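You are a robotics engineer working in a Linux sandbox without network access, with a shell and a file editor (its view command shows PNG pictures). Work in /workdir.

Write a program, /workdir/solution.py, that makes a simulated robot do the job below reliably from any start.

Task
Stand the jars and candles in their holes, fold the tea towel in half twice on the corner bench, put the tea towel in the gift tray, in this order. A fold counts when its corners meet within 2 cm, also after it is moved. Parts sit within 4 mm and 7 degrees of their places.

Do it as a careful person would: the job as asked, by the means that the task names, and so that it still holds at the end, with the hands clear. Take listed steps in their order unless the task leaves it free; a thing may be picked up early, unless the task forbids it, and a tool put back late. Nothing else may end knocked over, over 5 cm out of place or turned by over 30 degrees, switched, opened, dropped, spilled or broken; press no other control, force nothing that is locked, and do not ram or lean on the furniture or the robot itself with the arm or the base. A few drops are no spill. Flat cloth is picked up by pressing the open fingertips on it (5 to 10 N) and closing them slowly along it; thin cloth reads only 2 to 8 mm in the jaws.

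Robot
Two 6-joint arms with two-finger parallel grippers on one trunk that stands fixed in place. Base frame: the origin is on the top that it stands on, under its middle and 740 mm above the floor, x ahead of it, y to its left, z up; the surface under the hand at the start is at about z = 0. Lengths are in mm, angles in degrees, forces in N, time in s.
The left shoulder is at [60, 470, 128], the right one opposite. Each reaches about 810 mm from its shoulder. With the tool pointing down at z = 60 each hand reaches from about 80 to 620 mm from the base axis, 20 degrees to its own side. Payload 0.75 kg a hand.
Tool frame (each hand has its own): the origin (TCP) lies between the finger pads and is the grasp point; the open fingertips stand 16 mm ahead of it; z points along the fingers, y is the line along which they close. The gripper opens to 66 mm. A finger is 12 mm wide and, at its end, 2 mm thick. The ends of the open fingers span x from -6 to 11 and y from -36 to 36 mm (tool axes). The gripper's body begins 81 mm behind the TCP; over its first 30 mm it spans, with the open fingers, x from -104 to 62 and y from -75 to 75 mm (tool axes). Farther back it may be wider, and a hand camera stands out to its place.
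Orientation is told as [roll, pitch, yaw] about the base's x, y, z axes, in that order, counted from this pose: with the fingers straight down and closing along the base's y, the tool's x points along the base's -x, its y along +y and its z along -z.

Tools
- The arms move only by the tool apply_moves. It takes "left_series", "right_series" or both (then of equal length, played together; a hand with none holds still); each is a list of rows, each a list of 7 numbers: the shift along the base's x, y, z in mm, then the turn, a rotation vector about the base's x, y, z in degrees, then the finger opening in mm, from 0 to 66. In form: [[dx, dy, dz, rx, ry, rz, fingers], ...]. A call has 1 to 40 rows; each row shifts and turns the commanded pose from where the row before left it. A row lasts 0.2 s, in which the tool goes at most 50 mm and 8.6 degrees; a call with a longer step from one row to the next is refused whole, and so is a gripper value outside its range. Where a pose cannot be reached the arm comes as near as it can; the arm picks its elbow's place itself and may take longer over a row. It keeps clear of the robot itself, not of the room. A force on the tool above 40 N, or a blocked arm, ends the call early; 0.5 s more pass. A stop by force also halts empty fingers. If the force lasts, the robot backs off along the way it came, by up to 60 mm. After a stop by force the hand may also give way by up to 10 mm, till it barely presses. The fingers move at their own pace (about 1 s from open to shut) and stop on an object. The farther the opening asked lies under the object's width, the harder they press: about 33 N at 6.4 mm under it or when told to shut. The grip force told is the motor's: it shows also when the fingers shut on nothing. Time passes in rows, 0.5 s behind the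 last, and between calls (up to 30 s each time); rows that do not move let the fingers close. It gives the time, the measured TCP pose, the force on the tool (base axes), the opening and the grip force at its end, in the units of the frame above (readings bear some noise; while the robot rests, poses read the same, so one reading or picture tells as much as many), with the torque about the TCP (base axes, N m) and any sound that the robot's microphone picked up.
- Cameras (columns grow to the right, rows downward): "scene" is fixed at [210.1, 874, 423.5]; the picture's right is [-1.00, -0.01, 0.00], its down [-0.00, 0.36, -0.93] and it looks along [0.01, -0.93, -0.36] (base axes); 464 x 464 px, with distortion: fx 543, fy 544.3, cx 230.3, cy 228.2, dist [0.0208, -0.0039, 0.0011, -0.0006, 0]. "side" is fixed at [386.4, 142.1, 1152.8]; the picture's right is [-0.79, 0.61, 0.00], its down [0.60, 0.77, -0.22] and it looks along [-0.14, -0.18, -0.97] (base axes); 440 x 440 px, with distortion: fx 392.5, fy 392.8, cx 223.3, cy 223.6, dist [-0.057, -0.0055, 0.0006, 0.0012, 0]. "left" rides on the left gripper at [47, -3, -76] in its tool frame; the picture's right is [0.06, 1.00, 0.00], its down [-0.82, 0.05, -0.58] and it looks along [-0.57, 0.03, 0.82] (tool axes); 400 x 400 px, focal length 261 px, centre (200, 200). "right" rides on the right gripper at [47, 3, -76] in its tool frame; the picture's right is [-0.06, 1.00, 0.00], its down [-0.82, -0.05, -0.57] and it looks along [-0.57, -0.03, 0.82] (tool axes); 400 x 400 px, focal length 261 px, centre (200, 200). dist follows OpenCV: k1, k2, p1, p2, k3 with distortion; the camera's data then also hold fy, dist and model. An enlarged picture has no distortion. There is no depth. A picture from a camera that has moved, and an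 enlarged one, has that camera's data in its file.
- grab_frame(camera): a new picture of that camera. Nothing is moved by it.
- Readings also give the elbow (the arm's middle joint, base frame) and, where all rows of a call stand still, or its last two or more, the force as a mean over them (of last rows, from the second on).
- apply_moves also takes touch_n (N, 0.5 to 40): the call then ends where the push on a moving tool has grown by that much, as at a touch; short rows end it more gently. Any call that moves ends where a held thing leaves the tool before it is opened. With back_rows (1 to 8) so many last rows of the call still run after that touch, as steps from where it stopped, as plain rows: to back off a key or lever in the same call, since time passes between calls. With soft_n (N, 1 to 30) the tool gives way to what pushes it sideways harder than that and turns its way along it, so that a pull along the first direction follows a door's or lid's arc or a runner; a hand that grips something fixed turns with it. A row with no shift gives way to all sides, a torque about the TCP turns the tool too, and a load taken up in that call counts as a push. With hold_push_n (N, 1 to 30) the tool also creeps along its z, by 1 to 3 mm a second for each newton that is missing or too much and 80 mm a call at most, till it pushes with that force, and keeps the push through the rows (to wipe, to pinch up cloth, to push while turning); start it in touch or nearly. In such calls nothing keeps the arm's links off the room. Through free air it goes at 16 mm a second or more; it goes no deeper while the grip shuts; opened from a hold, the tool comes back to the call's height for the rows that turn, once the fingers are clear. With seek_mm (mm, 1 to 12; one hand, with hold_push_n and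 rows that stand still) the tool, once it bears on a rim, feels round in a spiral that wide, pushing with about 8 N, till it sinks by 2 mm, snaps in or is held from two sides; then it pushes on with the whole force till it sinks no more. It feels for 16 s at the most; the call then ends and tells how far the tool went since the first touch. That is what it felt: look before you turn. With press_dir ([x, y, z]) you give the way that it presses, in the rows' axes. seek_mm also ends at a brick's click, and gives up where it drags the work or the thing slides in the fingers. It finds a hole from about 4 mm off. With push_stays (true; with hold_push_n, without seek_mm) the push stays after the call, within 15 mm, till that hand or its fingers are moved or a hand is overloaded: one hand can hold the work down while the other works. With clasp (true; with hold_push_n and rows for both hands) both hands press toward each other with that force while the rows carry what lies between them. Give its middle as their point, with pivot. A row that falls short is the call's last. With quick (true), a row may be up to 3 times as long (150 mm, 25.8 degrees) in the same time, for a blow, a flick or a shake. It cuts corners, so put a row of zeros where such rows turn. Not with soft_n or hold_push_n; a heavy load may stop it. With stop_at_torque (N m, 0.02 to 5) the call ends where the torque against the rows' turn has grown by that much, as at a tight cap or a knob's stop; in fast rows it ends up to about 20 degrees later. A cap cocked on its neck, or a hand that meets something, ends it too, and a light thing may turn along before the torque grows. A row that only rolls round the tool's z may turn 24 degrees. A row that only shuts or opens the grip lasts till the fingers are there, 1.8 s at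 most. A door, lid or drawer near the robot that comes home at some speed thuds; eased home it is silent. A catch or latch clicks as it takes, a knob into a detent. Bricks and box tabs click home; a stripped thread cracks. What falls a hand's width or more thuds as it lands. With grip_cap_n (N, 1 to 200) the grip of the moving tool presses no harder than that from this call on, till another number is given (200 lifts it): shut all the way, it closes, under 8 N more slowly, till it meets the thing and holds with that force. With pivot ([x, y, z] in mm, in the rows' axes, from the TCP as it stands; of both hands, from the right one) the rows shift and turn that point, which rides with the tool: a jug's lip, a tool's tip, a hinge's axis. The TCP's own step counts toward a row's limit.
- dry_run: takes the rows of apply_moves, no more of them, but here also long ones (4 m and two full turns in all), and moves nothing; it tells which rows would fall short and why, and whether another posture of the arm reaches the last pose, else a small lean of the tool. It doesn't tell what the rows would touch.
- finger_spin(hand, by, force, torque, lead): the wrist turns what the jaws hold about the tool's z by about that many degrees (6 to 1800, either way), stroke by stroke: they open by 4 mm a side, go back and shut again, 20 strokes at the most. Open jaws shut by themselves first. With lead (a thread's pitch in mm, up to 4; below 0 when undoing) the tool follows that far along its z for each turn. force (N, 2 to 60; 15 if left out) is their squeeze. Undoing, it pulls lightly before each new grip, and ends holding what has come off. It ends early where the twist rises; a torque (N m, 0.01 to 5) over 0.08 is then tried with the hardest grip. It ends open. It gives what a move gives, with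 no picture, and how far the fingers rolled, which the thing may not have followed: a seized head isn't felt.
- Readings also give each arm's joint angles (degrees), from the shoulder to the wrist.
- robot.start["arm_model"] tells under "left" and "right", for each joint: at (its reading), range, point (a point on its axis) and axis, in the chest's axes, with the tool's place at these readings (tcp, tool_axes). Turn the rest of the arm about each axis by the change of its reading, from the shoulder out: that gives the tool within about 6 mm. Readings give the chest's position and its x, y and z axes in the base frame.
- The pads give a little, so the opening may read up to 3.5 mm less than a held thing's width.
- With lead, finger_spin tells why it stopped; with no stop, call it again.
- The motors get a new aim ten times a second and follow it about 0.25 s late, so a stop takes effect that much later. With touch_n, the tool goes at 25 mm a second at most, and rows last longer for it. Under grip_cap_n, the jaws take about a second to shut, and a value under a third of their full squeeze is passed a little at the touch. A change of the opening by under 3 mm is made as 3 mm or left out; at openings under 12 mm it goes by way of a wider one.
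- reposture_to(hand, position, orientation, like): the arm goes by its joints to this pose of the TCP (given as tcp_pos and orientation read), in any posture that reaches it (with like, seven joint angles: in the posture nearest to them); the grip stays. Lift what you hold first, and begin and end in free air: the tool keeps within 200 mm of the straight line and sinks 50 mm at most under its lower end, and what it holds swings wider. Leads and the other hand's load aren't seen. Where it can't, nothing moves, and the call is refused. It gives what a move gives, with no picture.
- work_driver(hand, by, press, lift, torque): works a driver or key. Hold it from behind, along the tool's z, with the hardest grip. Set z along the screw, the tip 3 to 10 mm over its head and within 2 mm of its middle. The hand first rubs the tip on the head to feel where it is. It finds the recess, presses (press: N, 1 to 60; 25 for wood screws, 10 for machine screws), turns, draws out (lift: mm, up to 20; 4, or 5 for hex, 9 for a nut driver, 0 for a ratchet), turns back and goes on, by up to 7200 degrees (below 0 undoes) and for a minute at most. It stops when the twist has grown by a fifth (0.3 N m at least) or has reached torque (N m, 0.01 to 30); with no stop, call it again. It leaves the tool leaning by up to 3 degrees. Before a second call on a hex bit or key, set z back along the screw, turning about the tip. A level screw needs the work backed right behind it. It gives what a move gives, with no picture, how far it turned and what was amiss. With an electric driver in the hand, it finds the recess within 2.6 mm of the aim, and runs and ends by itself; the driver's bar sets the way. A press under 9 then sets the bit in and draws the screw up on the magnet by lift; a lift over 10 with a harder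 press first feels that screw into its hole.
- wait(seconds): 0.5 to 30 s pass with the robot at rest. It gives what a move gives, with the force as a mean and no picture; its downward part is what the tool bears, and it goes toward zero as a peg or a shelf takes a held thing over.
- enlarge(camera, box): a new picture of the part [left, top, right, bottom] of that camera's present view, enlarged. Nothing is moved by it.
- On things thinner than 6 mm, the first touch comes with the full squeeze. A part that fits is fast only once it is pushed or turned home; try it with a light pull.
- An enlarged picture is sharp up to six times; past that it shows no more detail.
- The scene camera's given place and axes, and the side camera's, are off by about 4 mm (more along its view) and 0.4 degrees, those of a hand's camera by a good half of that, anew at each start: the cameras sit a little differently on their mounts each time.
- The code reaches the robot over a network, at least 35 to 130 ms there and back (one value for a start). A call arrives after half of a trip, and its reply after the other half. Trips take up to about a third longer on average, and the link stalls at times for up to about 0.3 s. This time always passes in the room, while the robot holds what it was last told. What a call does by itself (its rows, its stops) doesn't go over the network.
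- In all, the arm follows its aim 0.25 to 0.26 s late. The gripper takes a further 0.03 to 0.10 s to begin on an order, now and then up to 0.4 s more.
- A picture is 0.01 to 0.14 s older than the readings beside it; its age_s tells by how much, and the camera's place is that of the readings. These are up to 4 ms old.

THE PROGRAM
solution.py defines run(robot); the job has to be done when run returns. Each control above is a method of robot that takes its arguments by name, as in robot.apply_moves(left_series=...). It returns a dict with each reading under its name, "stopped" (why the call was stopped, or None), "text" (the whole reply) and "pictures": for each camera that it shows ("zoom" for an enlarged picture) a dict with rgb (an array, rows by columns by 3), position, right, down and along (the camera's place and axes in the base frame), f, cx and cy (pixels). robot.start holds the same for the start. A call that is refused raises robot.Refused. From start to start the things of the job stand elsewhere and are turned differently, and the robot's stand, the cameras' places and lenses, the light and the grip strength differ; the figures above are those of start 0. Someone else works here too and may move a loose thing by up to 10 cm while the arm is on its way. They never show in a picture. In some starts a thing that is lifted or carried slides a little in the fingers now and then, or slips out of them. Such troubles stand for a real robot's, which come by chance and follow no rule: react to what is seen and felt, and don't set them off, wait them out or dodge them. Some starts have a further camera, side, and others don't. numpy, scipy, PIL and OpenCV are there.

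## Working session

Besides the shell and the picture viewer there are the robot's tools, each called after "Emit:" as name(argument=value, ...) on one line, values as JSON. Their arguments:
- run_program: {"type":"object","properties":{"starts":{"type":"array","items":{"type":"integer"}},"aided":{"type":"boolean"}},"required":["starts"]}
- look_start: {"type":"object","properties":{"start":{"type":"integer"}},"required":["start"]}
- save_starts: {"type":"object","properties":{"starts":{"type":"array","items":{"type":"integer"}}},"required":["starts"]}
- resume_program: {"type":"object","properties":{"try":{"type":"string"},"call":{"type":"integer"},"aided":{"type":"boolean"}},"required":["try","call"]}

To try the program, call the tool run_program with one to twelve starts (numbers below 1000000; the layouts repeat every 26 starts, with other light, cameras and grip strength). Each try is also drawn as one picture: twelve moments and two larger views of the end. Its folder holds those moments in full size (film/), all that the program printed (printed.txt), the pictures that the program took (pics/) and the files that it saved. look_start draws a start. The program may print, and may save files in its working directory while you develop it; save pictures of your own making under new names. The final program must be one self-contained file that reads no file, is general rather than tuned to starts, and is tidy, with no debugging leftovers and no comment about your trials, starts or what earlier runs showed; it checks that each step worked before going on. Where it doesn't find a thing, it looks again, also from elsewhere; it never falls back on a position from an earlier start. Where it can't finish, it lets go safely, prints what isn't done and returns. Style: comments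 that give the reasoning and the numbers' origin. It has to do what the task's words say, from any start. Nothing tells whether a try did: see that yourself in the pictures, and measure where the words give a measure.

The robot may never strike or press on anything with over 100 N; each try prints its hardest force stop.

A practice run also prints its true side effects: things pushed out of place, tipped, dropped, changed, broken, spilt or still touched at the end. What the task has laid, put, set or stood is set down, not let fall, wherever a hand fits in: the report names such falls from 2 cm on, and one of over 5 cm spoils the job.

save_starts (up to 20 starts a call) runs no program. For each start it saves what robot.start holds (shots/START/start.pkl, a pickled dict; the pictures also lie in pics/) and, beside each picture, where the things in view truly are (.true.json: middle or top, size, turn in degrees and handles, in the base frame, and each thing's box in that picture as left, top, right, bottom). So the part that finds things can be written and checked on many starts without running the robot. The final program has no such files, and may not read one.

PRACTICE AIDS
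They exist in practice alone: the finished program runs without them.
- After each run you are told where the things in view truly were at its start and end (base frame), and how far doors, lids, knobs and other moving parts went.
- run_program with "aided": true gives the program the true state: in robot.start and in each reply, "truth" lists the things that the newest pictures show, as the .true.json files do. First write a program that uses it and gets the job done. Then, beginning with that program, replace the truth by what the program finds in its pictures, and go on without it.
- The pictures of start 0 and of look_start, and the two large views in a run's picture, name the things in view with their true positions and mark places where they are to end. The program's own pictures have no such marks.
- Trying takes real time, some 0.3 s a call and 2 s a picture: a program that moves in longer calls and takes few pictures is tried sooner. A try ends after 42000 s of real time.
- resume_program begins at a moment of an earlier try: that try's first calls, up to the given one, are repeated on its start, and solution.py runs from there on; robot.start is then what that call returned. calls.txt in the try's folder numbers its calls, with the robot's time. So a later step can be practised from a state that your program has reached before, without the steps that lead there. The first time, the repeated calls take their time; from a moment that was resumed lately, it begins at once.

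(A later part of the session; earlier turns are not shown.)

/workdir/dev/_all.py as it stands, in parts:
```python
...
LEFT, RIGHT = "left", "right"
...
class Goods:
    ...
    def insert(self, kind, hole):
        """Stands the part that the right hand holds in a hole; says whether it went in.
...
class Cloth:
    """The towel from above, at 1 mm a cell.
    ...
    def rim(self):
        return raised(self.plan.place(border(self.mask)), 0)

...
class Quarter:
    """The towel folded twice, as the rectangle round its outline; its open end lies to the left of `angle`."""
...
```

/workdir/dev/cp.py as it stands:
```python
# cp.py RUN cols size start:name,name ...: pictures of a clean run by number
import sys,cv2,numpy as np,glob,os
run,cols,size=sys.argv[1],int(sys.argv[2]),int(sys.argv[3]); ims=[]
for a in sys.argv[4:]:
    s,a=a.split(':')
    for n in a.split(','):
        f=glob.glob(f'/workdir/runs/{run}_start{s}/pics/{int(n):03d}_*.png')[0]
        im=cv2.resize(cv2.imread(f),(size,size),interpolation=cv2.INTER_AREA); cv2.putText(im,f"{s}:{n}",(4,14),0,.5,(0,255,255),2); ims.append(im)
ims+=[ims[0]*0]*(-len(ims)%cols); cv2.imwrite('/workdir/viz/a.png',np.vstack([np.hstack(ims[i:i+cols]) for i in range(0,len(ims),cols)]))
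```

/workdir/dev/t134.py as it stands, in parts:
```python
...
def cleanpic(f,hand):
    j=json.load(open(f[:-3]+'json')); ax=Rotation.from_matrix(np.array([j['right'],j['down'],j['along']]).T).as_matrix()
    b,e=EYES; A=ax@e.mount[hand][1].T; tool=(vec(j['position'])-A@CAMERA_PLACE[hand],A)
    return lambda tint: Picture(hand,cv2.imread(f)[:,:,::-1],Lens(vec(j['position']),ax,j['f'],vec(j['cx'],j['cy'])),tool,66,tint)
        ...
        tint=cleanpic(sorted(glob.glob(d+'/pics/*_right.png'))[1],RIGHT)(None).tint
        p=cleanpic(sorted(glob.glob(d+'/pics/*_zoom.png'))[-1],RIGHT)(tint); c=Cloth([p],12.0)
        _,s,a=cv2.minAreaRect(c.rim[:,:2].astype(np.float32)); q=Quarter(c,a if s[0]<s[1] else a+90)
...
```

```bash
cd /workdir && ls runs/167_start134/pics/*_zoom.png | xargs -n1 basename | tr '\n' ' ' | sed 's/_zoom.png//g'
```

```text
009 014 018 021 024 026 029 056 057 337 338 349 350 365 366 381 382 393 394 409 410 423 424 440 449 482 491 524 535 545 546 562 563 581 582 592 593 611 612 622 623 640 641 652 653 663 664 681 682 699 700 710 711 722 723 739 740 751 752 762 763 780 781 794 795 811 812 826 827 847 848 860 861 876 885 917 926 958 968 987 
```

```bash
cd /workdir && python3 dev/cp.py 167 6 230 134:440,449,482,491,524,535,545,562,581,592,611,622,640,652,663,681,699,710,722,739,751,762,780,794,811,826,847,860,876,885,917,926,958,968,987
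```

```text
(no output)
```

View /workdir/viz/a.png

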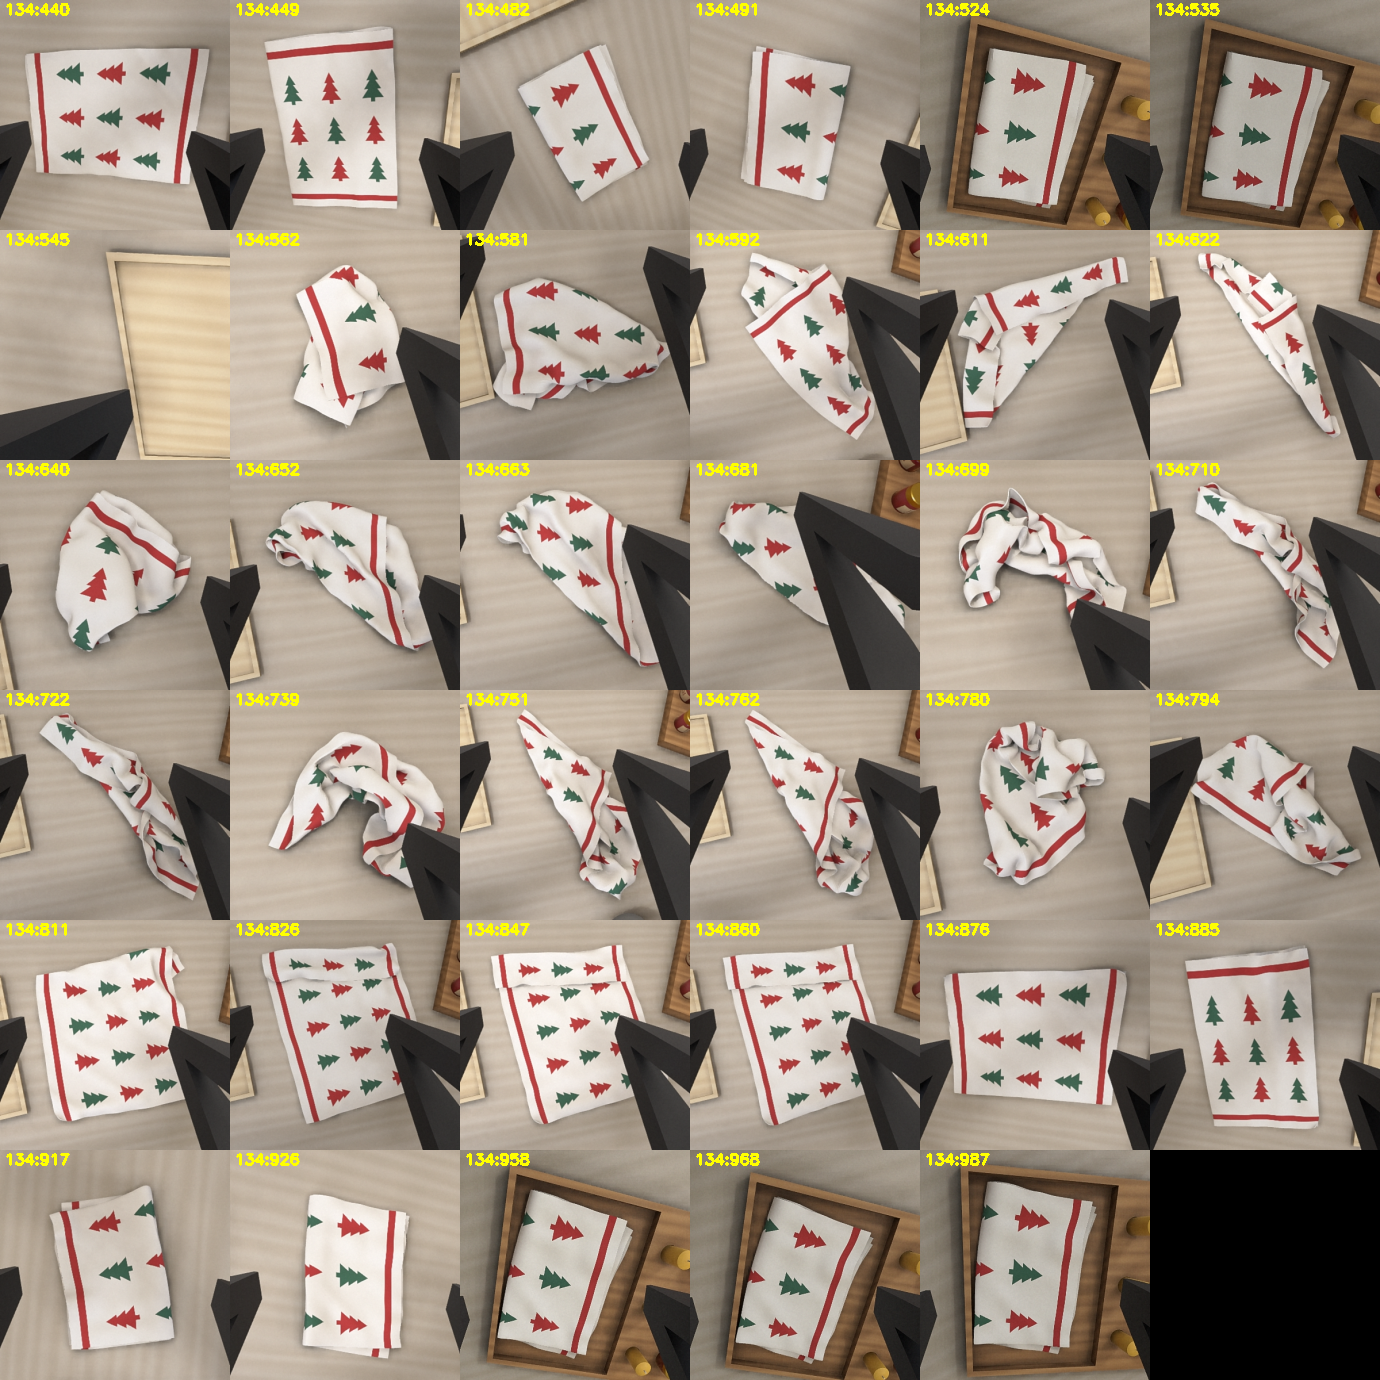

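```bash
cd /workdir && cat > dev/t150.py <<'E'
# t150.py RUN start:n,n (R suffix = right hand in the bay): Quarter measures of clean pictures
import sys; sys.path.insert(0,'/workdir/dev')
from t134 import *
run=sys.argv[1]
for a in sys.argv[2:]:
    s,ns=a.split(':'); d=f'/workdir/runs/{run}_start{s}'
    for n in ns.split(','):
        hand=RIGHT if n.endswith('R') else LEFT; n=int(n.rstrip('R'))
        tint=cleanpic(sorted(glob.glob(d+f'/pics/*_{hand}.png'))[1],hand)(None).tint
        p=cleanpic(d+f'/pics/{n:03d}_zoom.png',hand)(tint); c=Cloth([p],12.0 if hand==RIGHT else 6.0)
        _,sz,a=cv2.minAreaRect(c.rim[:,:2].astype(np.float32)); a=a if sz[0]<sz[1] else a+90
        q=Quarter(c,a)
        print(s,n,'over %.1f unc %.1f top %.1f w %.0f len %.0f fill %.2f'%(q.overhang,q.uncovered,q.top_width,q.width,q.length,q.fill),'SPOILT' if q.spoilt else '')
E
python3 dev/t150.py 167 134:482,491,524R,535R,917,926,958R,968R,987R 131:679,687,717,750R,762R
```

```text
134 482 over 0.5 unc 8.4 top 127.1 w 137 len 199 fill 0.94 
134 491 over 3.5 unc 7.9 top 136.1 w 147 len 209 fill 0.95 
134 524 over 3.0 unc 10.9 top 121.1 w 141 len 210 fill 0.90 SPOILT
134 535 over 2.5 unc 7.9 top 120.6 w 141 len 208 fill 0.90 SPOILT
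134 917 over 0.5 unc 5.4 top 137.6 w 146 len 212 fill 0.93 
134 926 over -6.0 unc 3.4 top 129.1 w 138 len 207 fill 0.91 
134 958 over 1.0 unc 10.9 top 122.1 w 142 len 206 fill 0.91 SPOILT
134 968 over 0.0 unc 5.9 top 126.1 w 142 len 203 fill 0.92 
134 987 over -0.5 unc 5.9 top 127.1 w 142 len 205 fill 0.91 
131 679 over -4.5 unc 3.4 top 134.6 w 148 len 207 fill 0.92 
131 687 over -5.0 unc -1.6 top 130.6 w 143 len 204 fill 0.90 
131 717 over -3.5 unc -0.6 top 132.1 w 149 len 200 fill 0.88 
131 750 over 3.0 unc 7.9 top 130.6 w 142 len 214 fill 0.92 
131 762 over 2.5 unc 8.4 top 130.1 w 143 len 212 fill 0.92 
```

```bash
cd /workdir && python3 dev/cp.py 167 2 640 134:524,535,958,968
```

```text
(no output)
```

View /workdir/viz/a.png

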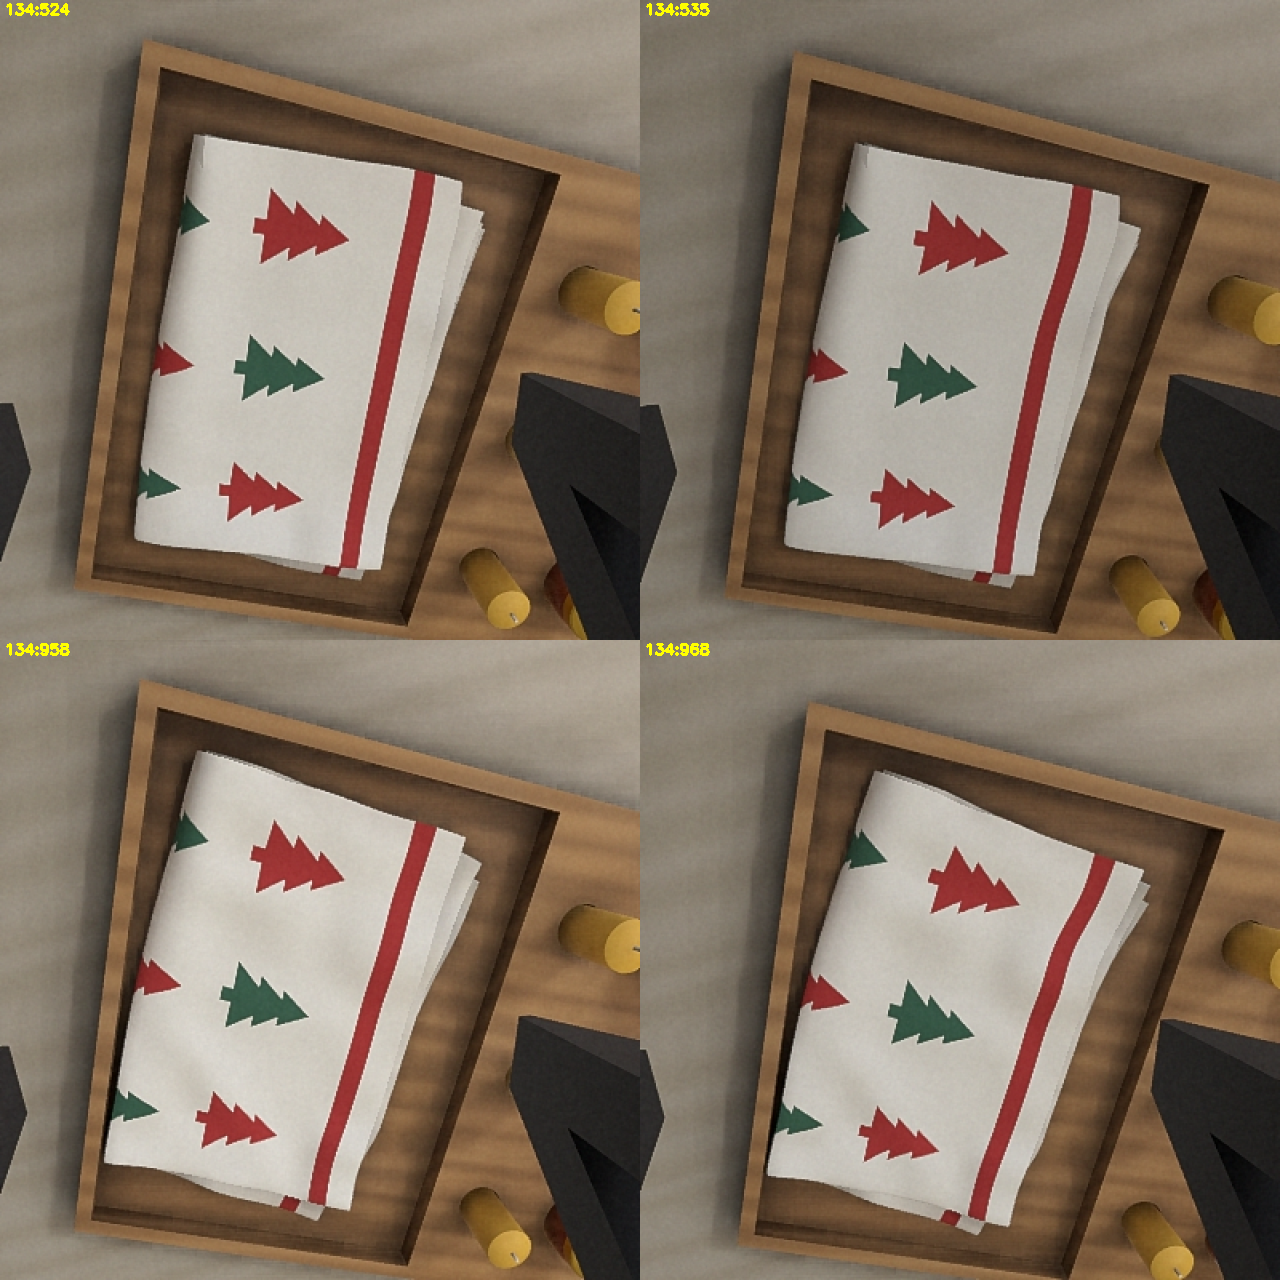

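Emit:
run_program(starts=[141,142,143,144,145,146,147,148,149,150])

```text
start 141: the program ran to its end; ended at 913 s after 514 calls; force stops 0; side effects: none; picture: runs/168_start141/film.png
truly, at the start (base frame, mm): gift tray middle [280.0, -196.0, 12.0], turned 94.0 degrees; jam jar middle [324.0, 343.0, 33.0], turned -112.0 degrees; jam jar middle [383.0, 365.0, 33.0], turned -84.0 degrees; jam jar middle [456.0, 373.0, 33.0], turned -84.0 degrees; beeswax candle middle [316.0, 289.0, 41.0], turned -84.0 degrees; beeswax candle middle [420.0, 282.0, 41.0], turned -140.0 degrees; beeswax candle middle [474.0, 321.0, 41.0], turned -114.0 degrees; tea towel middle [446.0, 49.0, 22.0], its own corners [[461.0, 158.0, 1.0], [396.0, 45.0, 1.0], [433.0, -62.0, 1.0], [525.0, 94.0, 2.0]], 21% lying open; corner bench top [350.0, 28.0, 0.0], turned -90.0 degrees; gift tray top [337.0, -193.0, 6.0], turned 94.0 degrees; plywood goods board middle [386.0, 333.0, 5.0], turned -84.0 degrees
truly, at the end (base frame, mm): gift tray middle [283.0, -198.0, 12.0], turned 100.0 degrees; jam jar middle [164.0, -219.0, 33.0], turned -141.0 degrees; jam jar middle [177.0, -293.0, 33.0], turned 117.0 degrees; jam jar middle [151.0, -145.0, 33.0], turned 179.0 degrees; beeswax candle middle [223.0, -208.0, 41.0], turned -160.0 degrees; beeswax candle middle [236.0, -282.0, 41.0], turned 96.0 degrees; beeswax candle middle [210.0, -134.0, 41.0], turned -161.0 degrees; tea towel middle [347.0, -187.0, 10.0], its own corners [[284.0, -276.0, 7.0], [281.0, -278.0, 9.0], [283.0, -282.0, 12.0], [291.0, -281.0, 13.0]], 27% lying open; corner bench top [350.0, 28.0, 0.0], turned -90.0 degrees; gift tray top [340.0, -187.0, 6.0], turned 100.0 degrees; plywood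 goods board middle [386.0, 333.0, 5.0], turned -84.0 degrees; green t-shirt middle [428.0, 560.0, 35.0], its own corners (two of the hem, then the upper outer ends) [[331.0, 539.0, 2.0], [421.0, 525.0, 1.0], [500.0, 489.0, 1.0], [394.0, 658.0, 1.0]], the middle of its top edge [526.0, 599.0, 8.0], 22% lying open

start 142: the program ran to its end; ended at 973 s after 558 calls; force stops 0; side effects: none; picture: runs/168_start142/film.png
truly, at the start (base frame, mm): gift tray middle [368.0, -220.0, 12.0], turned 4.0 degrees; jam jar middle [199.0, 399.0, 33.0], turned -120.0 degrees; jam jar middle [280.0, 408.0, 33.0], turned -42.0 degrees; jam jar middle [363.0, 358.0, 33.0], turned -91.0 degrees; beeswax candle middle [222.0, 319.0, 41.0], turned -86.0 degrees; beeswax candle middle [265.0, 330.0, 41.0], turned 173.0 degrees; beeswax candle middle [333.0, 307.0, 41.0], turned 13.0 degrees; tea towel middle [311.0, 30.0, 23.0], its own corners [[326.0, 149.0, 2.0], [259.0, 16.0, 1.0], [331.0, -81.0, 25.0], [404.0, 91.0, 4.0]], 22% lying open; corner bench top [250.0, 28.0, 0.0], turned -90.0 degrees; gift tray top [371.0, -277.0, 6.0], turned 4.0 degrees; plywood goods board middle [294.0, 360.0, 5.0], turned -86.0 degrees; green t-shirt middle [328.0, 560.0, 35.0], its own corners (two of the hem, then the upper outer ends) [[231.0, 538.0, 2.0], [321.0, 525.0, 1.0], [400.0, 489.0, 1.0], [294.0, 658.0, 1.0]], the middle of its top edge [426.0, 599.0, 8.0], 22% lying open
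truly, at the end (base frame, mm): gift tray middle [372.0, -222.0, 12.0], turned 3.0 degrees; jam jar middle [441.0, -97.0, 33.0], turned 64.0 degrees; jam jar middle [292.0, -103.0, 33.0], turned -137.0 degrees; jam jar middle [366.0, -100.0, 33.0], turned 41.0 degrees; beeswax candle middle [294.0, -163.0, 41.0], turned -172.0 degrees; beeswax candle middle [369.0, -160.0, 41.0], turned 73.0 degrees; beeswax candle middle [444.0, -156.0, 41.0], turned -93.0 degrees; tea towel middle [377.0, -281.0, 10.0], its own corners [[285.0, -218.0, 7.0], [282.0, -219.0, 9.0], [281.0, -219.0, 11.0], [275.0, -230.0, 14.0]], 26% lying open; corner bench top [250.0, 28.0, 0.0], turned -90.0 degrees; gift tray top [375.0, -279.0, 6.0], turned 3.0 degrees; plywood goods board middle [293.0, 360.0, 5.0], turned -86.0 degrees; green t-shirt middle [328.0, 560.0, 35.0], its own corners (two of the hem, then the upper outer ends) [[231.0, 538.0, 2.0], [321.0, 525.0, 1.0], [400.0, 489.0, 1.0], [294.0, 658.0, 1.0]], the middle of its top edge [426.0, 599.0, 8.0], 22% lying open

start 143: the program ran to its end; ended at 948 s after 517 calls; force stops 0; side effects: none; picture: runs/168_start143/film.png
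truly, at the start (base frame, mm): gift tray middle [319.0, -244.0, 12.0], turned -154.0 degrees; jam jar middle [245.0, 356.0, 33.0], turned -87.0 degrees; jam jar middle [319.0, 360.0, 33.0], turned -87.0 degrees; jam jar middle [393.0, 365.0, 33.0], turned -87.0 degrees; beeswax candle middle [283.0, 295.0, 41.0], turned -66.0 degrees; beeswax candle middle [323.0, 293.0, 41.0], turned -87.0 degrees; beeswax candle middle [417.0, 278.0, 41.0], turned 5.0 degrees; tea towel middle [395.0, -15.0, 25.0], its own corners [[420.0, 90.0, 2.0], [337.0, -25.0, 2.0], [377.0, -139.0, 11.0], [476.0, 23.0, 1.0]], 24% lying open; corner bench top [300.0, -22.0, 0.0], turned -90.0 degrees; gift tray top [293.0, -193.0, 6.0], turned -154.0 degrees; plywood goods board middle [321.0, 328.0, 5.0], turned -87.0 degrees; green t-shirt middle [378.0, 510.0, 35.0], its own corners (two of the hem, then the upper outer ends) [[281.0, 489.0, 2.0], [371.0, 475.0, 1.0], [450.0, 439.0, 1.0], [344.0, 608.0, 1.0]], the middle of its top edge [476.0, 549.0, 8.0], 22% lying open
truly, at the end (base frame, mm): gift tray middle [324.0, -246.0, 12.0], turned -153.0 degrees; jam jar middle [446.0, -322.0, 33.0], turned 153.0 degrees; jam jar middle [312.0, -389.0, 33.0], turned -144.0 degrees; jam jar middle [379.0, -356.0, 33.0], turned 133.0 degrees; beeswax candle middle [352.0, -302.0, 41.0], turned 99.0 degrees; beeswax candle middle [285.0, -336.0, 41.0], turned 178.0 degrees; beeswax candle middle [419.0, -268.0, 41.0], turned -167.0 degrees; tea towel middle [292.0, -198.0, 10.0], its own corners [[181.0, -173.0, 7.0], [178.0, -175.0, 9.0], [182.0, -177.0, 11.0], [180.0, -179.0, 12.0]], 26% lying open; corner bench top [300.0, -22.0, 0.0], turned -90.0 degrees; gift tray top [298.0, -195.0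, 6.0], turned -153.0 degrees; plywood goods board middle [321.0, 328.0, 5.0], turned -87.0 degrees; green t-shirt middle [378.0, 510.0, 35.0], its own corners (two of the hem, then the upper outer ends) [[281.0, 489.0, 2.0], [371.0, 475.0, 1.0], [450.0, 439.0, 1.0], [344.0, 608.0, 1.0]], the middle of its top edge [476.0, 549.0, 8.0], 22% lying open

start 144: the program ran to its end; ended at 889 s after 516 calls; force stops 0; side effects: none; picture: runs/168_start144/film.png
truly, at the start (base frame, mm): gift tray middle [398.0, -185.0, 12.0], turned -91.0 degrees; jam jar middle [245.0, 411.0, 33.0], turned 108.0 degrees; jam jar middle [330.0, 394.0, 33.0], turned -90.0 degrees; jam jar middle [422.0, 404.0, 33.0], turned 89.0 degrees; beeswax candle middle [254.0, 342.0, 41.0], turned 132.0 degrees; beeswax candle middle [308.0, 346.0, 41.0], turned 11.0 degrees; beeswax candle middle [404.0, 326.0, 41.0], turned -90.0 degrees; tea towel middle [357.0, 10.0, 26.0], its own corners [[371.0, 125.0, 2.0], [305.0, -1.0, 1.0], [381.0, -108.0, 7.0], [449.0, 67.0, 6.0]], 21% lying open; corner bench top [300.0, 28.0, 0.0], turned -90.0 degrees; gift tray top [341.0, -183.0, 6.0], turned -91.0 degrees; plywood goods board middle [330.0, 362.0, 5.0], turned -90.0 degrees
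truly, at the end (base frame, mm): gift tray middle [396.0, -185.0, 12.0], turned -97.0 degrees; jam jar middle [507.0, -275.0, 33.0], turned -63.0 degrees; jam jar middle [516.0, -201.0, 33.0], turned 104.0 degrees; jam jar middle [526.0, -127.0, 33.0], turned -36.0 degrees; beeswax candle middle [457.0, -193.0, 41.0], turned 18.0 degrees; beeswax candle middle [448.0, -268.0, 41.0], turned -108.0 degrees; beeswax candle middle [467.0, -119.0, 41.0], turned 152.0 degrees; tea towel middle [339.0, -182.0, 10.0], its own corners [[253.0, -252.0, 7.0], [251.0, -256.0, 9.0], [253.0, -257.0, 10.0], [259.0, -263.0, 11.0]], 27% lying open; corner bench top [300.0, 28.0, 0.0], turned -90.0 degrees; gift tray top [339.0, -178.0, 6.0], turned -97.0 degrees; plywood goods board middle [330.0, 362.0, 5.0], turned -90.0 degrees; green t-shirt middle [378.0, 560.0, 35.0], its own corners (two of the hem, then the upper outer ends) [[281.0, 539.0, 2.0], [371.0, 525.0, 1.0], [450.0, 489.0, 1.0], [344.0, 658.0, 1.0]], the middle of its top edge [476.0, 599.0, 8.0], 22% lying open

start 145: the program ran to its end; ended at 863 s after 484 calls; force stops 0; side effects: none; picture: runs/168_start145/film.png
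truly, at the start (base frame, mm): gift tray middle [385.0, -462.0, 12.0], turned -112.0 degrees; jam jar middle [306.0, 294.0, 33.0], turned -90.0 degrees; jam jar middle [388.0, 305.0, 33.0], turned 83.0 degrees; jam jar middle [420.0, 224.0, 33.0], turned 87.0 degrees; beeswax candle middle [482.0, 265.0, 41.0], turned -106.0 degrees; beeswax candle middle [368.0, 247.0, 41.0], turned 40.0 degrees; beeswax candle middle [466.0, 350.0, 35.0], turned -143.0 degrees; tea towel middle [417.0, -98.0, 22.0], its own corners [[440.0, 14.0, 2.0], [373.0, -111.0, 1.0], [432.0, -214.0, 1.0], [514.0, -32.0, 1.0]], 22% lying open; corner bench top [350.0, -72.0, 0.0], turned -90.0 degrees; gift tray top [332.0, -441.0, 6.0], turned -112.0 degrees; plywood goods board middle [380.0, 262.0, 5.0], turned -90.0 degrees; green t-shirt middle [428.0, 460.0, 35.0], its own corners (two of the hem, then the upper outer ends) [[331.0, 439.0, 2.0], [421.0, 425.0, 1.0], [500.0, 389.0, 1.0], [394.0, 558.0, 1.0]], the middle of its top edge [526.0, 499.0, 8.0], 22% lying open
truly, at the end (base frame, mm): gift tray middle [380.0, -463.0, 12.0], turned -108.0 degrees; jam jar middle [519.0, -430.0, 33.0], turned 172.0 degrees; jam jar middle [473.0, -572.0, 33.0], turned 13.0 degrees; jam jar middle [496.0, -501.0, 33.0], turned -78.0 degrees; beeswax candle middle [439.0, -482.0, 41.0], turned 134.0 degrees; beeswax candle middle [416.0, -554.0, 41.0], turned -73.0 degrees; beeswax candle middle [463.0, -411.0, 41.0], turned 105.0 degrees; tea towel middle [325.0, -443.0, 10.0], its own corners [[242.0, -510.0, 7.0], [238.0, -512.0, 10.0], [237.0, -515.0, 12.0], [243.0, -523.0, 12.0]], 27% lying open; corner bench top [350.0, -72.0, 0.0], turned -90.0 degrees; gift tray top [326.0, -445.0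, 6.0], turned -108.0 degrees; plywood goods board middle [380.0, 262.0, 5.0], turned -90.0 degrees; green t-shirt middle [428.0, 460.0, 35.0], its own corners (two of the hem, then the upper outer ends) [[331.0, 439.0, 2.0], [421.0, 425.0, 1.0], [500.0, 389.0, 1.0], [394.0, 558.0, 1.0]], the middle of its top edge [526.0, 499.0, 8.0], 22% lying open

start 146: the program ran to its end; ended at 952 s after 523 calls; force stops 0; side effects: none; picture: runs/168_start146/film.png
truly, at the start (base frame, mm): gift tray middle [321.0, -162.0, 12.0], turned -94.0 degrees; jam jar middle [277.0, 342.0, 33.0], turned 0.0 degrees; jam jar middle [330.0, 344.0, 33.0], turned -90.0 degrees; jam jar middle [419.0, 352.0, 33.0], turned 56.0 degrees; beeswax candle middle [288.0, 282.0, 41.0], turned -113.0 degrees; beeswax candle middle [347.0, 260.0, 41.0], turned 5.0 degrees; beeswax candle middle [461.0, 228.0, 35.0], turned 69.0 degrees; tea towel middle [380.0, -6.0, 30.0], its own corners [[411.0, 95.0, 2.0], [327.0, -15.0, 1.0], [387.0, -140.0, 25.0], [457.0, 54.0, 1.0]], 22% lying open; corner bench top [300.0, -22.0, 0.0], turned -90.0 degrees; gift tray top [264.0, -158.0, 6.0], turned -94.0 degrees; plywood goods board middle [330.0, 312.0, 5.0], turned -90.0 degrees; green t-shirt middle [378.0, 510.0, 35.0], its own corners (two of the hem, then the upper outer ends) [[281.0, 489.0, 2.0], [371.0, 475.0, 1.0], [450.0, 439.0, 1.0], [344.0, 608.0, 1.0]], the middle of its top edge [476.0, 549.0, 8.0], 22% lying open
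truly, at the end (base frame, mm): gift tray middle [342.0, -162.0, 12.0], turned -91.0 degrees; jam jar middle [463.0, -164.0, 33.0], turned -175.0 degrees; jam jar middle [463.0, -239.0, 33.0], turned 103.0 degrees; jam jar middle [465.0, -89.0, 33.0], turned -60.0 degrees; beeswax candle middle [403.0, -238.0, 41.0], turned 139.0 degrees; beeswax candle middle [404.0, -163.0, 41.0], turned -96.0 degrees; beeswax candle middle [405.0, -88.0, 41.0], turned -34.0 degrees; tea towel middle [280.0, -165.0, 10.0], its own corners [[206.0, -249.0, 7.0], [208.0, -253.0, 10.0], [206.0, -250.0, 16.0], [210.0, -256.0, 15.0]], 26% lying open; corner bench top [300.0, -22.0, 0.0], turned -90.0 degrees; gift tray top [285.0, -161.0, 6.0], turned -91.0 degrees; plywood goods board middle [330.0, 312.0, 5.0], turned -90.0 degrees; green t-shirt middle [378.0, 510.0, 35.0], its own corners (two of the hem, then the upper outer ends) [[281.0, 489.0, 2.0], [371.0, 475.0, 1.0], [450.0, 439.0, 1.0], [344.0, 608.0, 1.0]], the middle of its top edge [476.0, 549.0, 8.0], 22% lying open

start 147: the program ran to its end; ended at 1070 s after 576 calls; force stops 0; side effects: none; picture: runs/168_start147/film.png
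truly, at the start (base frame, mm): gift tray middle [362.0, -349.0, 12.0], turned -8.0 degrees; jam jar middle [308.0, 301.0, 33.0], turned -92.0 degrees; jam jar middle [382.0, 298.0, 33.0], turned -92.0 degrees; jam jar middle [456.0, 296.0, 33.0], turned -92.0 degrees; beeswax candle middle [305.0, 233.0, 41.0], turned -92.0 degrees; beeswax candle middle [407.0, 241.0, 41.0], turned -120.0 degrees; beeswax candle middle [475.0, 240.0, 41.0], turned -57.0 degrees; tea towel middle [435.0, -110.0, 24.0], its own corners [[457.0, -2.0, 1.0], [385.0, -119.0, 1.0], [444.0, -226.0, 25.0], [543.0, -23.0, 4.0]], 23% lying open; corner bench top [350.0, -72.0, 0.0], turned -90.0 degrees; gift tray top [355.0, -405.0, 6.0], turned -8.0 degrees; plywood goods board middle [381.0, 266.0, 5.0], turned -92.0 degrees; green t-shirt middle [429.0, 460.0, 35.0], its own corners (two of the hem, then the upper outer ends) [[331.0, 438.0, 2.0], [421.0, 425.0, 1.0], [500.0, 389.0, 1.0], [394.0, 558.0, 1.0]], the middle of its top edge [526.0, 499.0, 8.0], 22% lying open
truly, at the end (base frame, mm): gift tray middle [369.0, -352.0, 12.0], turned -8.0 degrees; jam jar middle [385.0, -231.0, 33.0], turned -178.0 degrees; jam jar middle [311.0, -221.0, 33.0], turned -178.0 degrees; jam jar middle [460.0, -241.0, 33.0], turned 153.0 degrees; beeswax candle middle [377.0, -291.0, 41.0], turned -147.0 degrees; beeswax candle middle [303.0, -280.0, 41.0], turned 174.0 degrees; beeswax candle middle [451.0, -300.0, 41.0], turned -123.0 degrees; tea towel middle [357.0, -408.0, 10.0], its own corners [[438.0, -484.0, 7.0], [426.0, -467.0, 9.0], [437.0, -486.0, 12.0], [438.0, -473.0, 28.0]], 26% lying open; corner bench top [350.0, -72.0, 0.0], turned -90.0 degrees; gift tray top [361.0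, -408.0, 6.0], turned -8.0 degrees; plywood goods board middle [381.0, 266.0, 5.0], turned -92.0 degrees; green t-shirt middle [429.0, 460.0, 35.0], its own corners (two of the hem, then the upper outer ends) [[331.0, 438.0, 2.0], [421.0, 425.0, 1.0], [500.0, 389.0, 1.0], [394.0, 558.0, 1.0]], the middle of its top edge [526.0, 499.0, 8.0], 22% lying open

start 148: the program ran to its end; ended at 757 s after 437 calls; force stops 0; side effects: none; picture: runs/168_start148/film.png
truly, at the start (base frame, mm): gift tray middle [330.0, -461.0, 12.0], turned 14.0 degrees; jam jar middle [322.0, 199.0, 33.0], turned 69.0 degrees; jam jar middle [379.0, 250.0, 33.0], turned -86.0 degrees; jam jar middle [453.0, 255.0, 33.0], turned -86.0 degrees; beeswax candle middle [432.0, 181.0, 41.0], turned 150.0 degrees; beeswax candle middle [302.0, 261.0, 41.0], turned 177.0 degrees; beeswax candle middle [513.0, 250.0, 35.0], turned 13.0 degrees; tea towel middle [423.0, -45.0, 21.0], its own corners [[437.0, 71.0, 2.0], [368.0, -59.0, 1.0], [444.0, -160.0, 1.0], [454.0, 29.0, 1.0]], 24% lying open; corner bench top [350.0, -72.0, 0.0], turned -90.0 degrees; gift tray top [343.0, -516.0, 6.0], turned 14.0 degrees; plywood goods board middle [382.0, 218.0, 5.0], turned -86.0 degrees
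truly, at the end (base frame, mm): gift tray middle [333.0, -461.0, 12.0], turned 13.0 degrees; jam jar middle [377.0, -325.0, 33.0], turned -77.0 degrees; jam jar middle [305.0, -343.0, 33.0], turned 125.0 degrees; jam jar middle [232.0, -360.0, 33.0], turned -140.0 degrees; beeswax candle middle [318.0, -401.0, 41.0], turned 60.0 degrees; beeswax candle middle [245.0, -418.0, 41.0], turned 84.0 degrees; beeswax candle middle [391.0, -384.0, 41.0], turned -101.0 degrees; tea towel middle [341.0, -517.0, 10.0], its own corners [[443.0, -566.0, 7.0], [442.0, -564.0, 10.0], [445.0, -560.0, 14.0], [445.0, -552.0, 22.0]], 26% lying open; corner bench top [350.0, -72.0, 0.0], turned -90.0 degrees; gift tray top [346.0, -516.0, 6.0], turned 13.0 degrees; green t-shirt middle [428.0, 460.0, 35.0], its own corners (two of the hem, then the upper outer ends) [[331.0, 439.0, 2.0], [421.0, 425.0, 1.0], [500.0, 389.0, 1.0], [394.0, 558.0, 1.0]], the middle of its top edge [526.0, 499.0, 8.0], 22% lying open; plywood goods board middle [381.0, 218.0, 5.0], turned -86.0 degrees

start 149: the program ran to its end; ended at 849 s after 475 calls; force stops 1, the hardest at 40 N; side effects: none; picture: runs/168_start149/film.png
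truly, at the start (base frame, mm): gift tray middle [346.0, -229.0, 12.0], turned 180.0 degrees; jam jar middle [306.0, 294.0, 33.0], turned -90.0 degrees; jam jar middle [380.0, 294.0, 33.0], turned -90.0 degrees; jam jar middle [464.0, 311.0, 33.0], turned 8.0 degrees; beeswax candle middle [442.0, 234.0, 41.0], turned -165.0 degrees; beeswax candle middle [380.0, 226.0, 41.0], turned -90.0 degrees; beeswax candle middle [362.0, 172.0, 35.0], turned -15.0 degrees; tea towel middle [430.0, 12.0, 24.0], its own corners [[449.0, 119.0, 1.0], [377.0, -6.0, 1.0], [421.0, -116.0, 7.0], [485.0, 68.0, 2.0]], 21% lying open; corner bench top [350.0, -72.0, 0.0], turned -90.0 degrees; gift tray top [347.0, -172.0, 6.0], turned 180.0 degrees; plywood goods board middle [380.0, 262.0, 5.0], turned -90.0 degrees; green t-shirt middle [429.0, 460.0, 35.0], its own corners (two of the hem, then the upper outer ends) [[331.0, 438.0, 2.0], [421.0, 425.0, 1.0], [500.0, 389.0, 1.0], [394.0, 558.0, 1.0]], the middle of its top edge [526.0, 499.0, 8.0], 22% lying open
truly, at the end (base frame, mm): gift tray middle [355.0, -228.0, 12.0], turned -180.0 degrees; jam jar middle [281.0, -351.0, 33.0], turned 154.0 degrees; jam jar middle [356.0, -350.0, 33.0], turned 143.0 degrees; jam jar middle [431.0, -350.0, 33.0], turned -133.0 degrees; beeswax candle middle [430.0, -290.0, 41.0], turned 127.0 degrees; beeswax candle middle [356.0, -291.0, 41.0], turned -113.0 degrees; beeswax candle middle [280.0, -291.0, 41.0], turned -72.0 degrees; tea towel middle [355.0, -175.0, 10.0], its own corners [[267.0, -109.0, 7.0], [264.0, -108.0, 9.0], [264.0, -108.0, 10.0], [256.0, -119.0, 11.0]], 26% lying open; corner bench top [350.0, -72.0, 0.0], turned -90.0 degrees; gift tray top [355.0, -171.0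, 6.0], turned -180.0 degrees; plywood goods board middle [380.0, 262.0, 5.0], turned -90.0 degrees; green t-shirt middle [429.0, 460.0, 35.0], its own corners (two of the hem, then the upper outer ends) [[331.0, 438.0, 2.0], [421.0, 425.0, 1.0], [500.0, 389.0, 1.0], [394.0, 558.0, 1.0]], the middle of its top edge [526.0, 499.0, 8.0], 22% lying open

start 150: the program ran to its end; ended at 888 s after 477 calls; force stops 0; side effects: none; picture: runs/168_start150/film.png
truly, at the start (base frame, mm): gift tray middle [388.0, -351.0, 12.0], turned 86.0 degrees; jam jar middle [289.0, 297.0, 33.0], turned -23.0 degrees; jam jar middle [366.0, 295.0, 33.0], turned -124.0 degrees; jam jar middle [459.0, 262.0, 33.0], turned 20.0 degrees; beeswax candle middle [330.0, 232.0, 41.0], turned 167.0 degrees; beeswax candle middle [368.0, 212.0, 41.0], turned -97.0 degrees; beeswax candle middle [419.0, 216.0, 41.0], turned 87.0 degrees; tea towel middle [381.0, -17.0, 23.0], its own corners [[401.0, 87.0, 2.0], [331.0, -36.0, 1.0], [391.0, -148.0, 1.0], [469.0, 39.0, 1.0]], 23% lying open; corner bench top [350.0, -72.0, 0.0], turned -90.0 degrees; gift tray top [445.0, -355.0, 6.0], turned 86.0 degrees; plywood goods board middle [372.0, 247.0, 5.0], turned -97.0 degrees; green t-shirt middle [428.0, 460.0, 35.0], its own corners (two of the hem, then the upper outer ends) [[331.0, 439.0, 2.0], [421.0, 425.0, 1.0], [500.0, 389.0, 1.0], [394.0, 558.0, 1.0]], the middle of its top edge [526.0, 499.0, 8.0], 22% lying open
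truly, at the end (base frame, mm): gift tray middle [398.0, -349.0, 12.0], turned 88.0 degrees; jam jar middle [276.0, -344.0, 33.0], turned -96.0 degrees; jam jar middle [273.0, -419.0, 33.0], turned 113.0 degrees; jam jar middle [279.0, -269.0, 33.0], turned -72.0 degrees; beeswax candle middle [333.0, -422.0, 41.0], turned 53.0 degrees; beeswax candle middle [336.0, -346.0, 41.0], turned 148.0 degrees; beeswax candle middle [339.0, -271.0, 41.0], turned -44.0 degrees; tea towel middle [460.0, -357.0, 10.0], its own corners [[382.0, -431.0, 7.0], [379.0, -434.0, 9.0], [380.0, -436.0, 11.0], [385.0, -442.0, 12.0]], 27% lying open; corner bench top [350.0, -72.0, 0.0], turned -90.0 degrees; gift tray top [455.0, -351.0, 6.0], turned 88.0 degrees; plywood goods board middle [372.0, 247.0, 5.0], turned -97.0 degrees; green t-shirt middle [428.0, 460.0, 35.0], its own corners (two of the hem, then the upper outer ends) [[331.0, 439.0, 2.0], [421.0, 425.0, 1.0], [500.0, 389.0, 1.0], [394.0, 558.0, 1.0]], the middle of its top edge [526.0, 499.0, 8.0], 22% lying open
```

```bash
cd /workdir; for s in 141 142 143 144 145 146 147 148 149 150; do echo "$s: $(cat runs/168_start$s/printed.txt) $(ls runs/168_start$s/pics/*_zoom.png | tail -9 | xargs -n1 basename | tr '\n' ' ' | sed 's/_zoom.png//g')"; done
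```

```text
141:  432 445 446 462 471 504 513 546 567 
142:  489 490 506 515 548 559 567 600 612 
143:  446 447 463 472 505 514 548 559 570 
144:  436 452 461 469 503 511 546 556 568 
145:  410 422 423 439 448 482 491 524 536 
146:  439 455 464 478 512 520 553 564 577 
147:  509 521 522 538 546 580 588 621 632 
148:  370 371 387 396 405 438 447 481 485 
149:  395 407 408 424 433 467 475 509 527 
150:  398 411 412 428 437 471 479 515 527 
```

```bash
cd /workdir && python3 dev/t150.py 168 147:580,588,621R,632R 148:438,447,481R,485R 142:548,559,567,600R,612R 143:548R,559R 144:546R,556R 146:553R,564R; python3 dev/cp.py 168 3 480 147:580,588,621 148:438,447,481 147:546,632 148:485
```

```text
147 580 over 5.0 unc 3.9 top 135.6 w 141 len 195 fill 0.95 
147 588 over 0.5 unc 2.4 top 131.6 w 134 len 199 fill 0.94 
147 621 over 5.5 unc 8.4 top 128.6 w 139 len 205 fill 0.92 
147 632 over 5.0 unc 8.4 top 128.1 w 138 len 205 fill 0.92 
148 438 over 2.0 unc 4.4 top 131.6 w 138 len 204 fill 0.96 
148 447 over 2.0 unc 4.4 top 131.1 w 138 len 203 fill 0.96 
148 481 over 5.0 unc 8.4 top 129.1 w 139 len 209 fill 0.94 
148 485 over 5.0 unc 8.4 top 129.1 w 140 len 209 fill 0.94 
142 548 over 2.5 unc 9.9 top 129.6 w 145 len 209 fill 0.95 
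142 559 over 2.0 unc 4.9 top 128.1 w 141 len 203 fill 0.94 
142 567 over 3.0 unc 4.9 top 132.6 w 145 len 209 fill 0.94 
142 600 over 3.5 unc 7.4 top 125.1 w 138 len 204 fill 0.93 
142 612 over 2.5 unc 5.4 top 123.1 w 139 len 204 fill 0.92 SPOILT
143 548 over 3.5 unc 9.4 top 125.1 w 139 len 207 fill 0.91 
143 559 over 3.5 unc 0.9 top 128.6 w 139 len 204 fill 0.91 
144 546 over 5.0 unc 14.4 top 124.1 w 139 len 207 fill 0.93 SPOILT
144 556 over 5.0 unc 7.9 top 126.6 w 138 len 202 fill 0.93 
146 553 over 4.5 unc 11.4 top 129.1 w 141 len 206 fill 0.93 
146 564 over 4.0 unc 0.9 top 132.6 w 141 len 202 fill 0.93 
```

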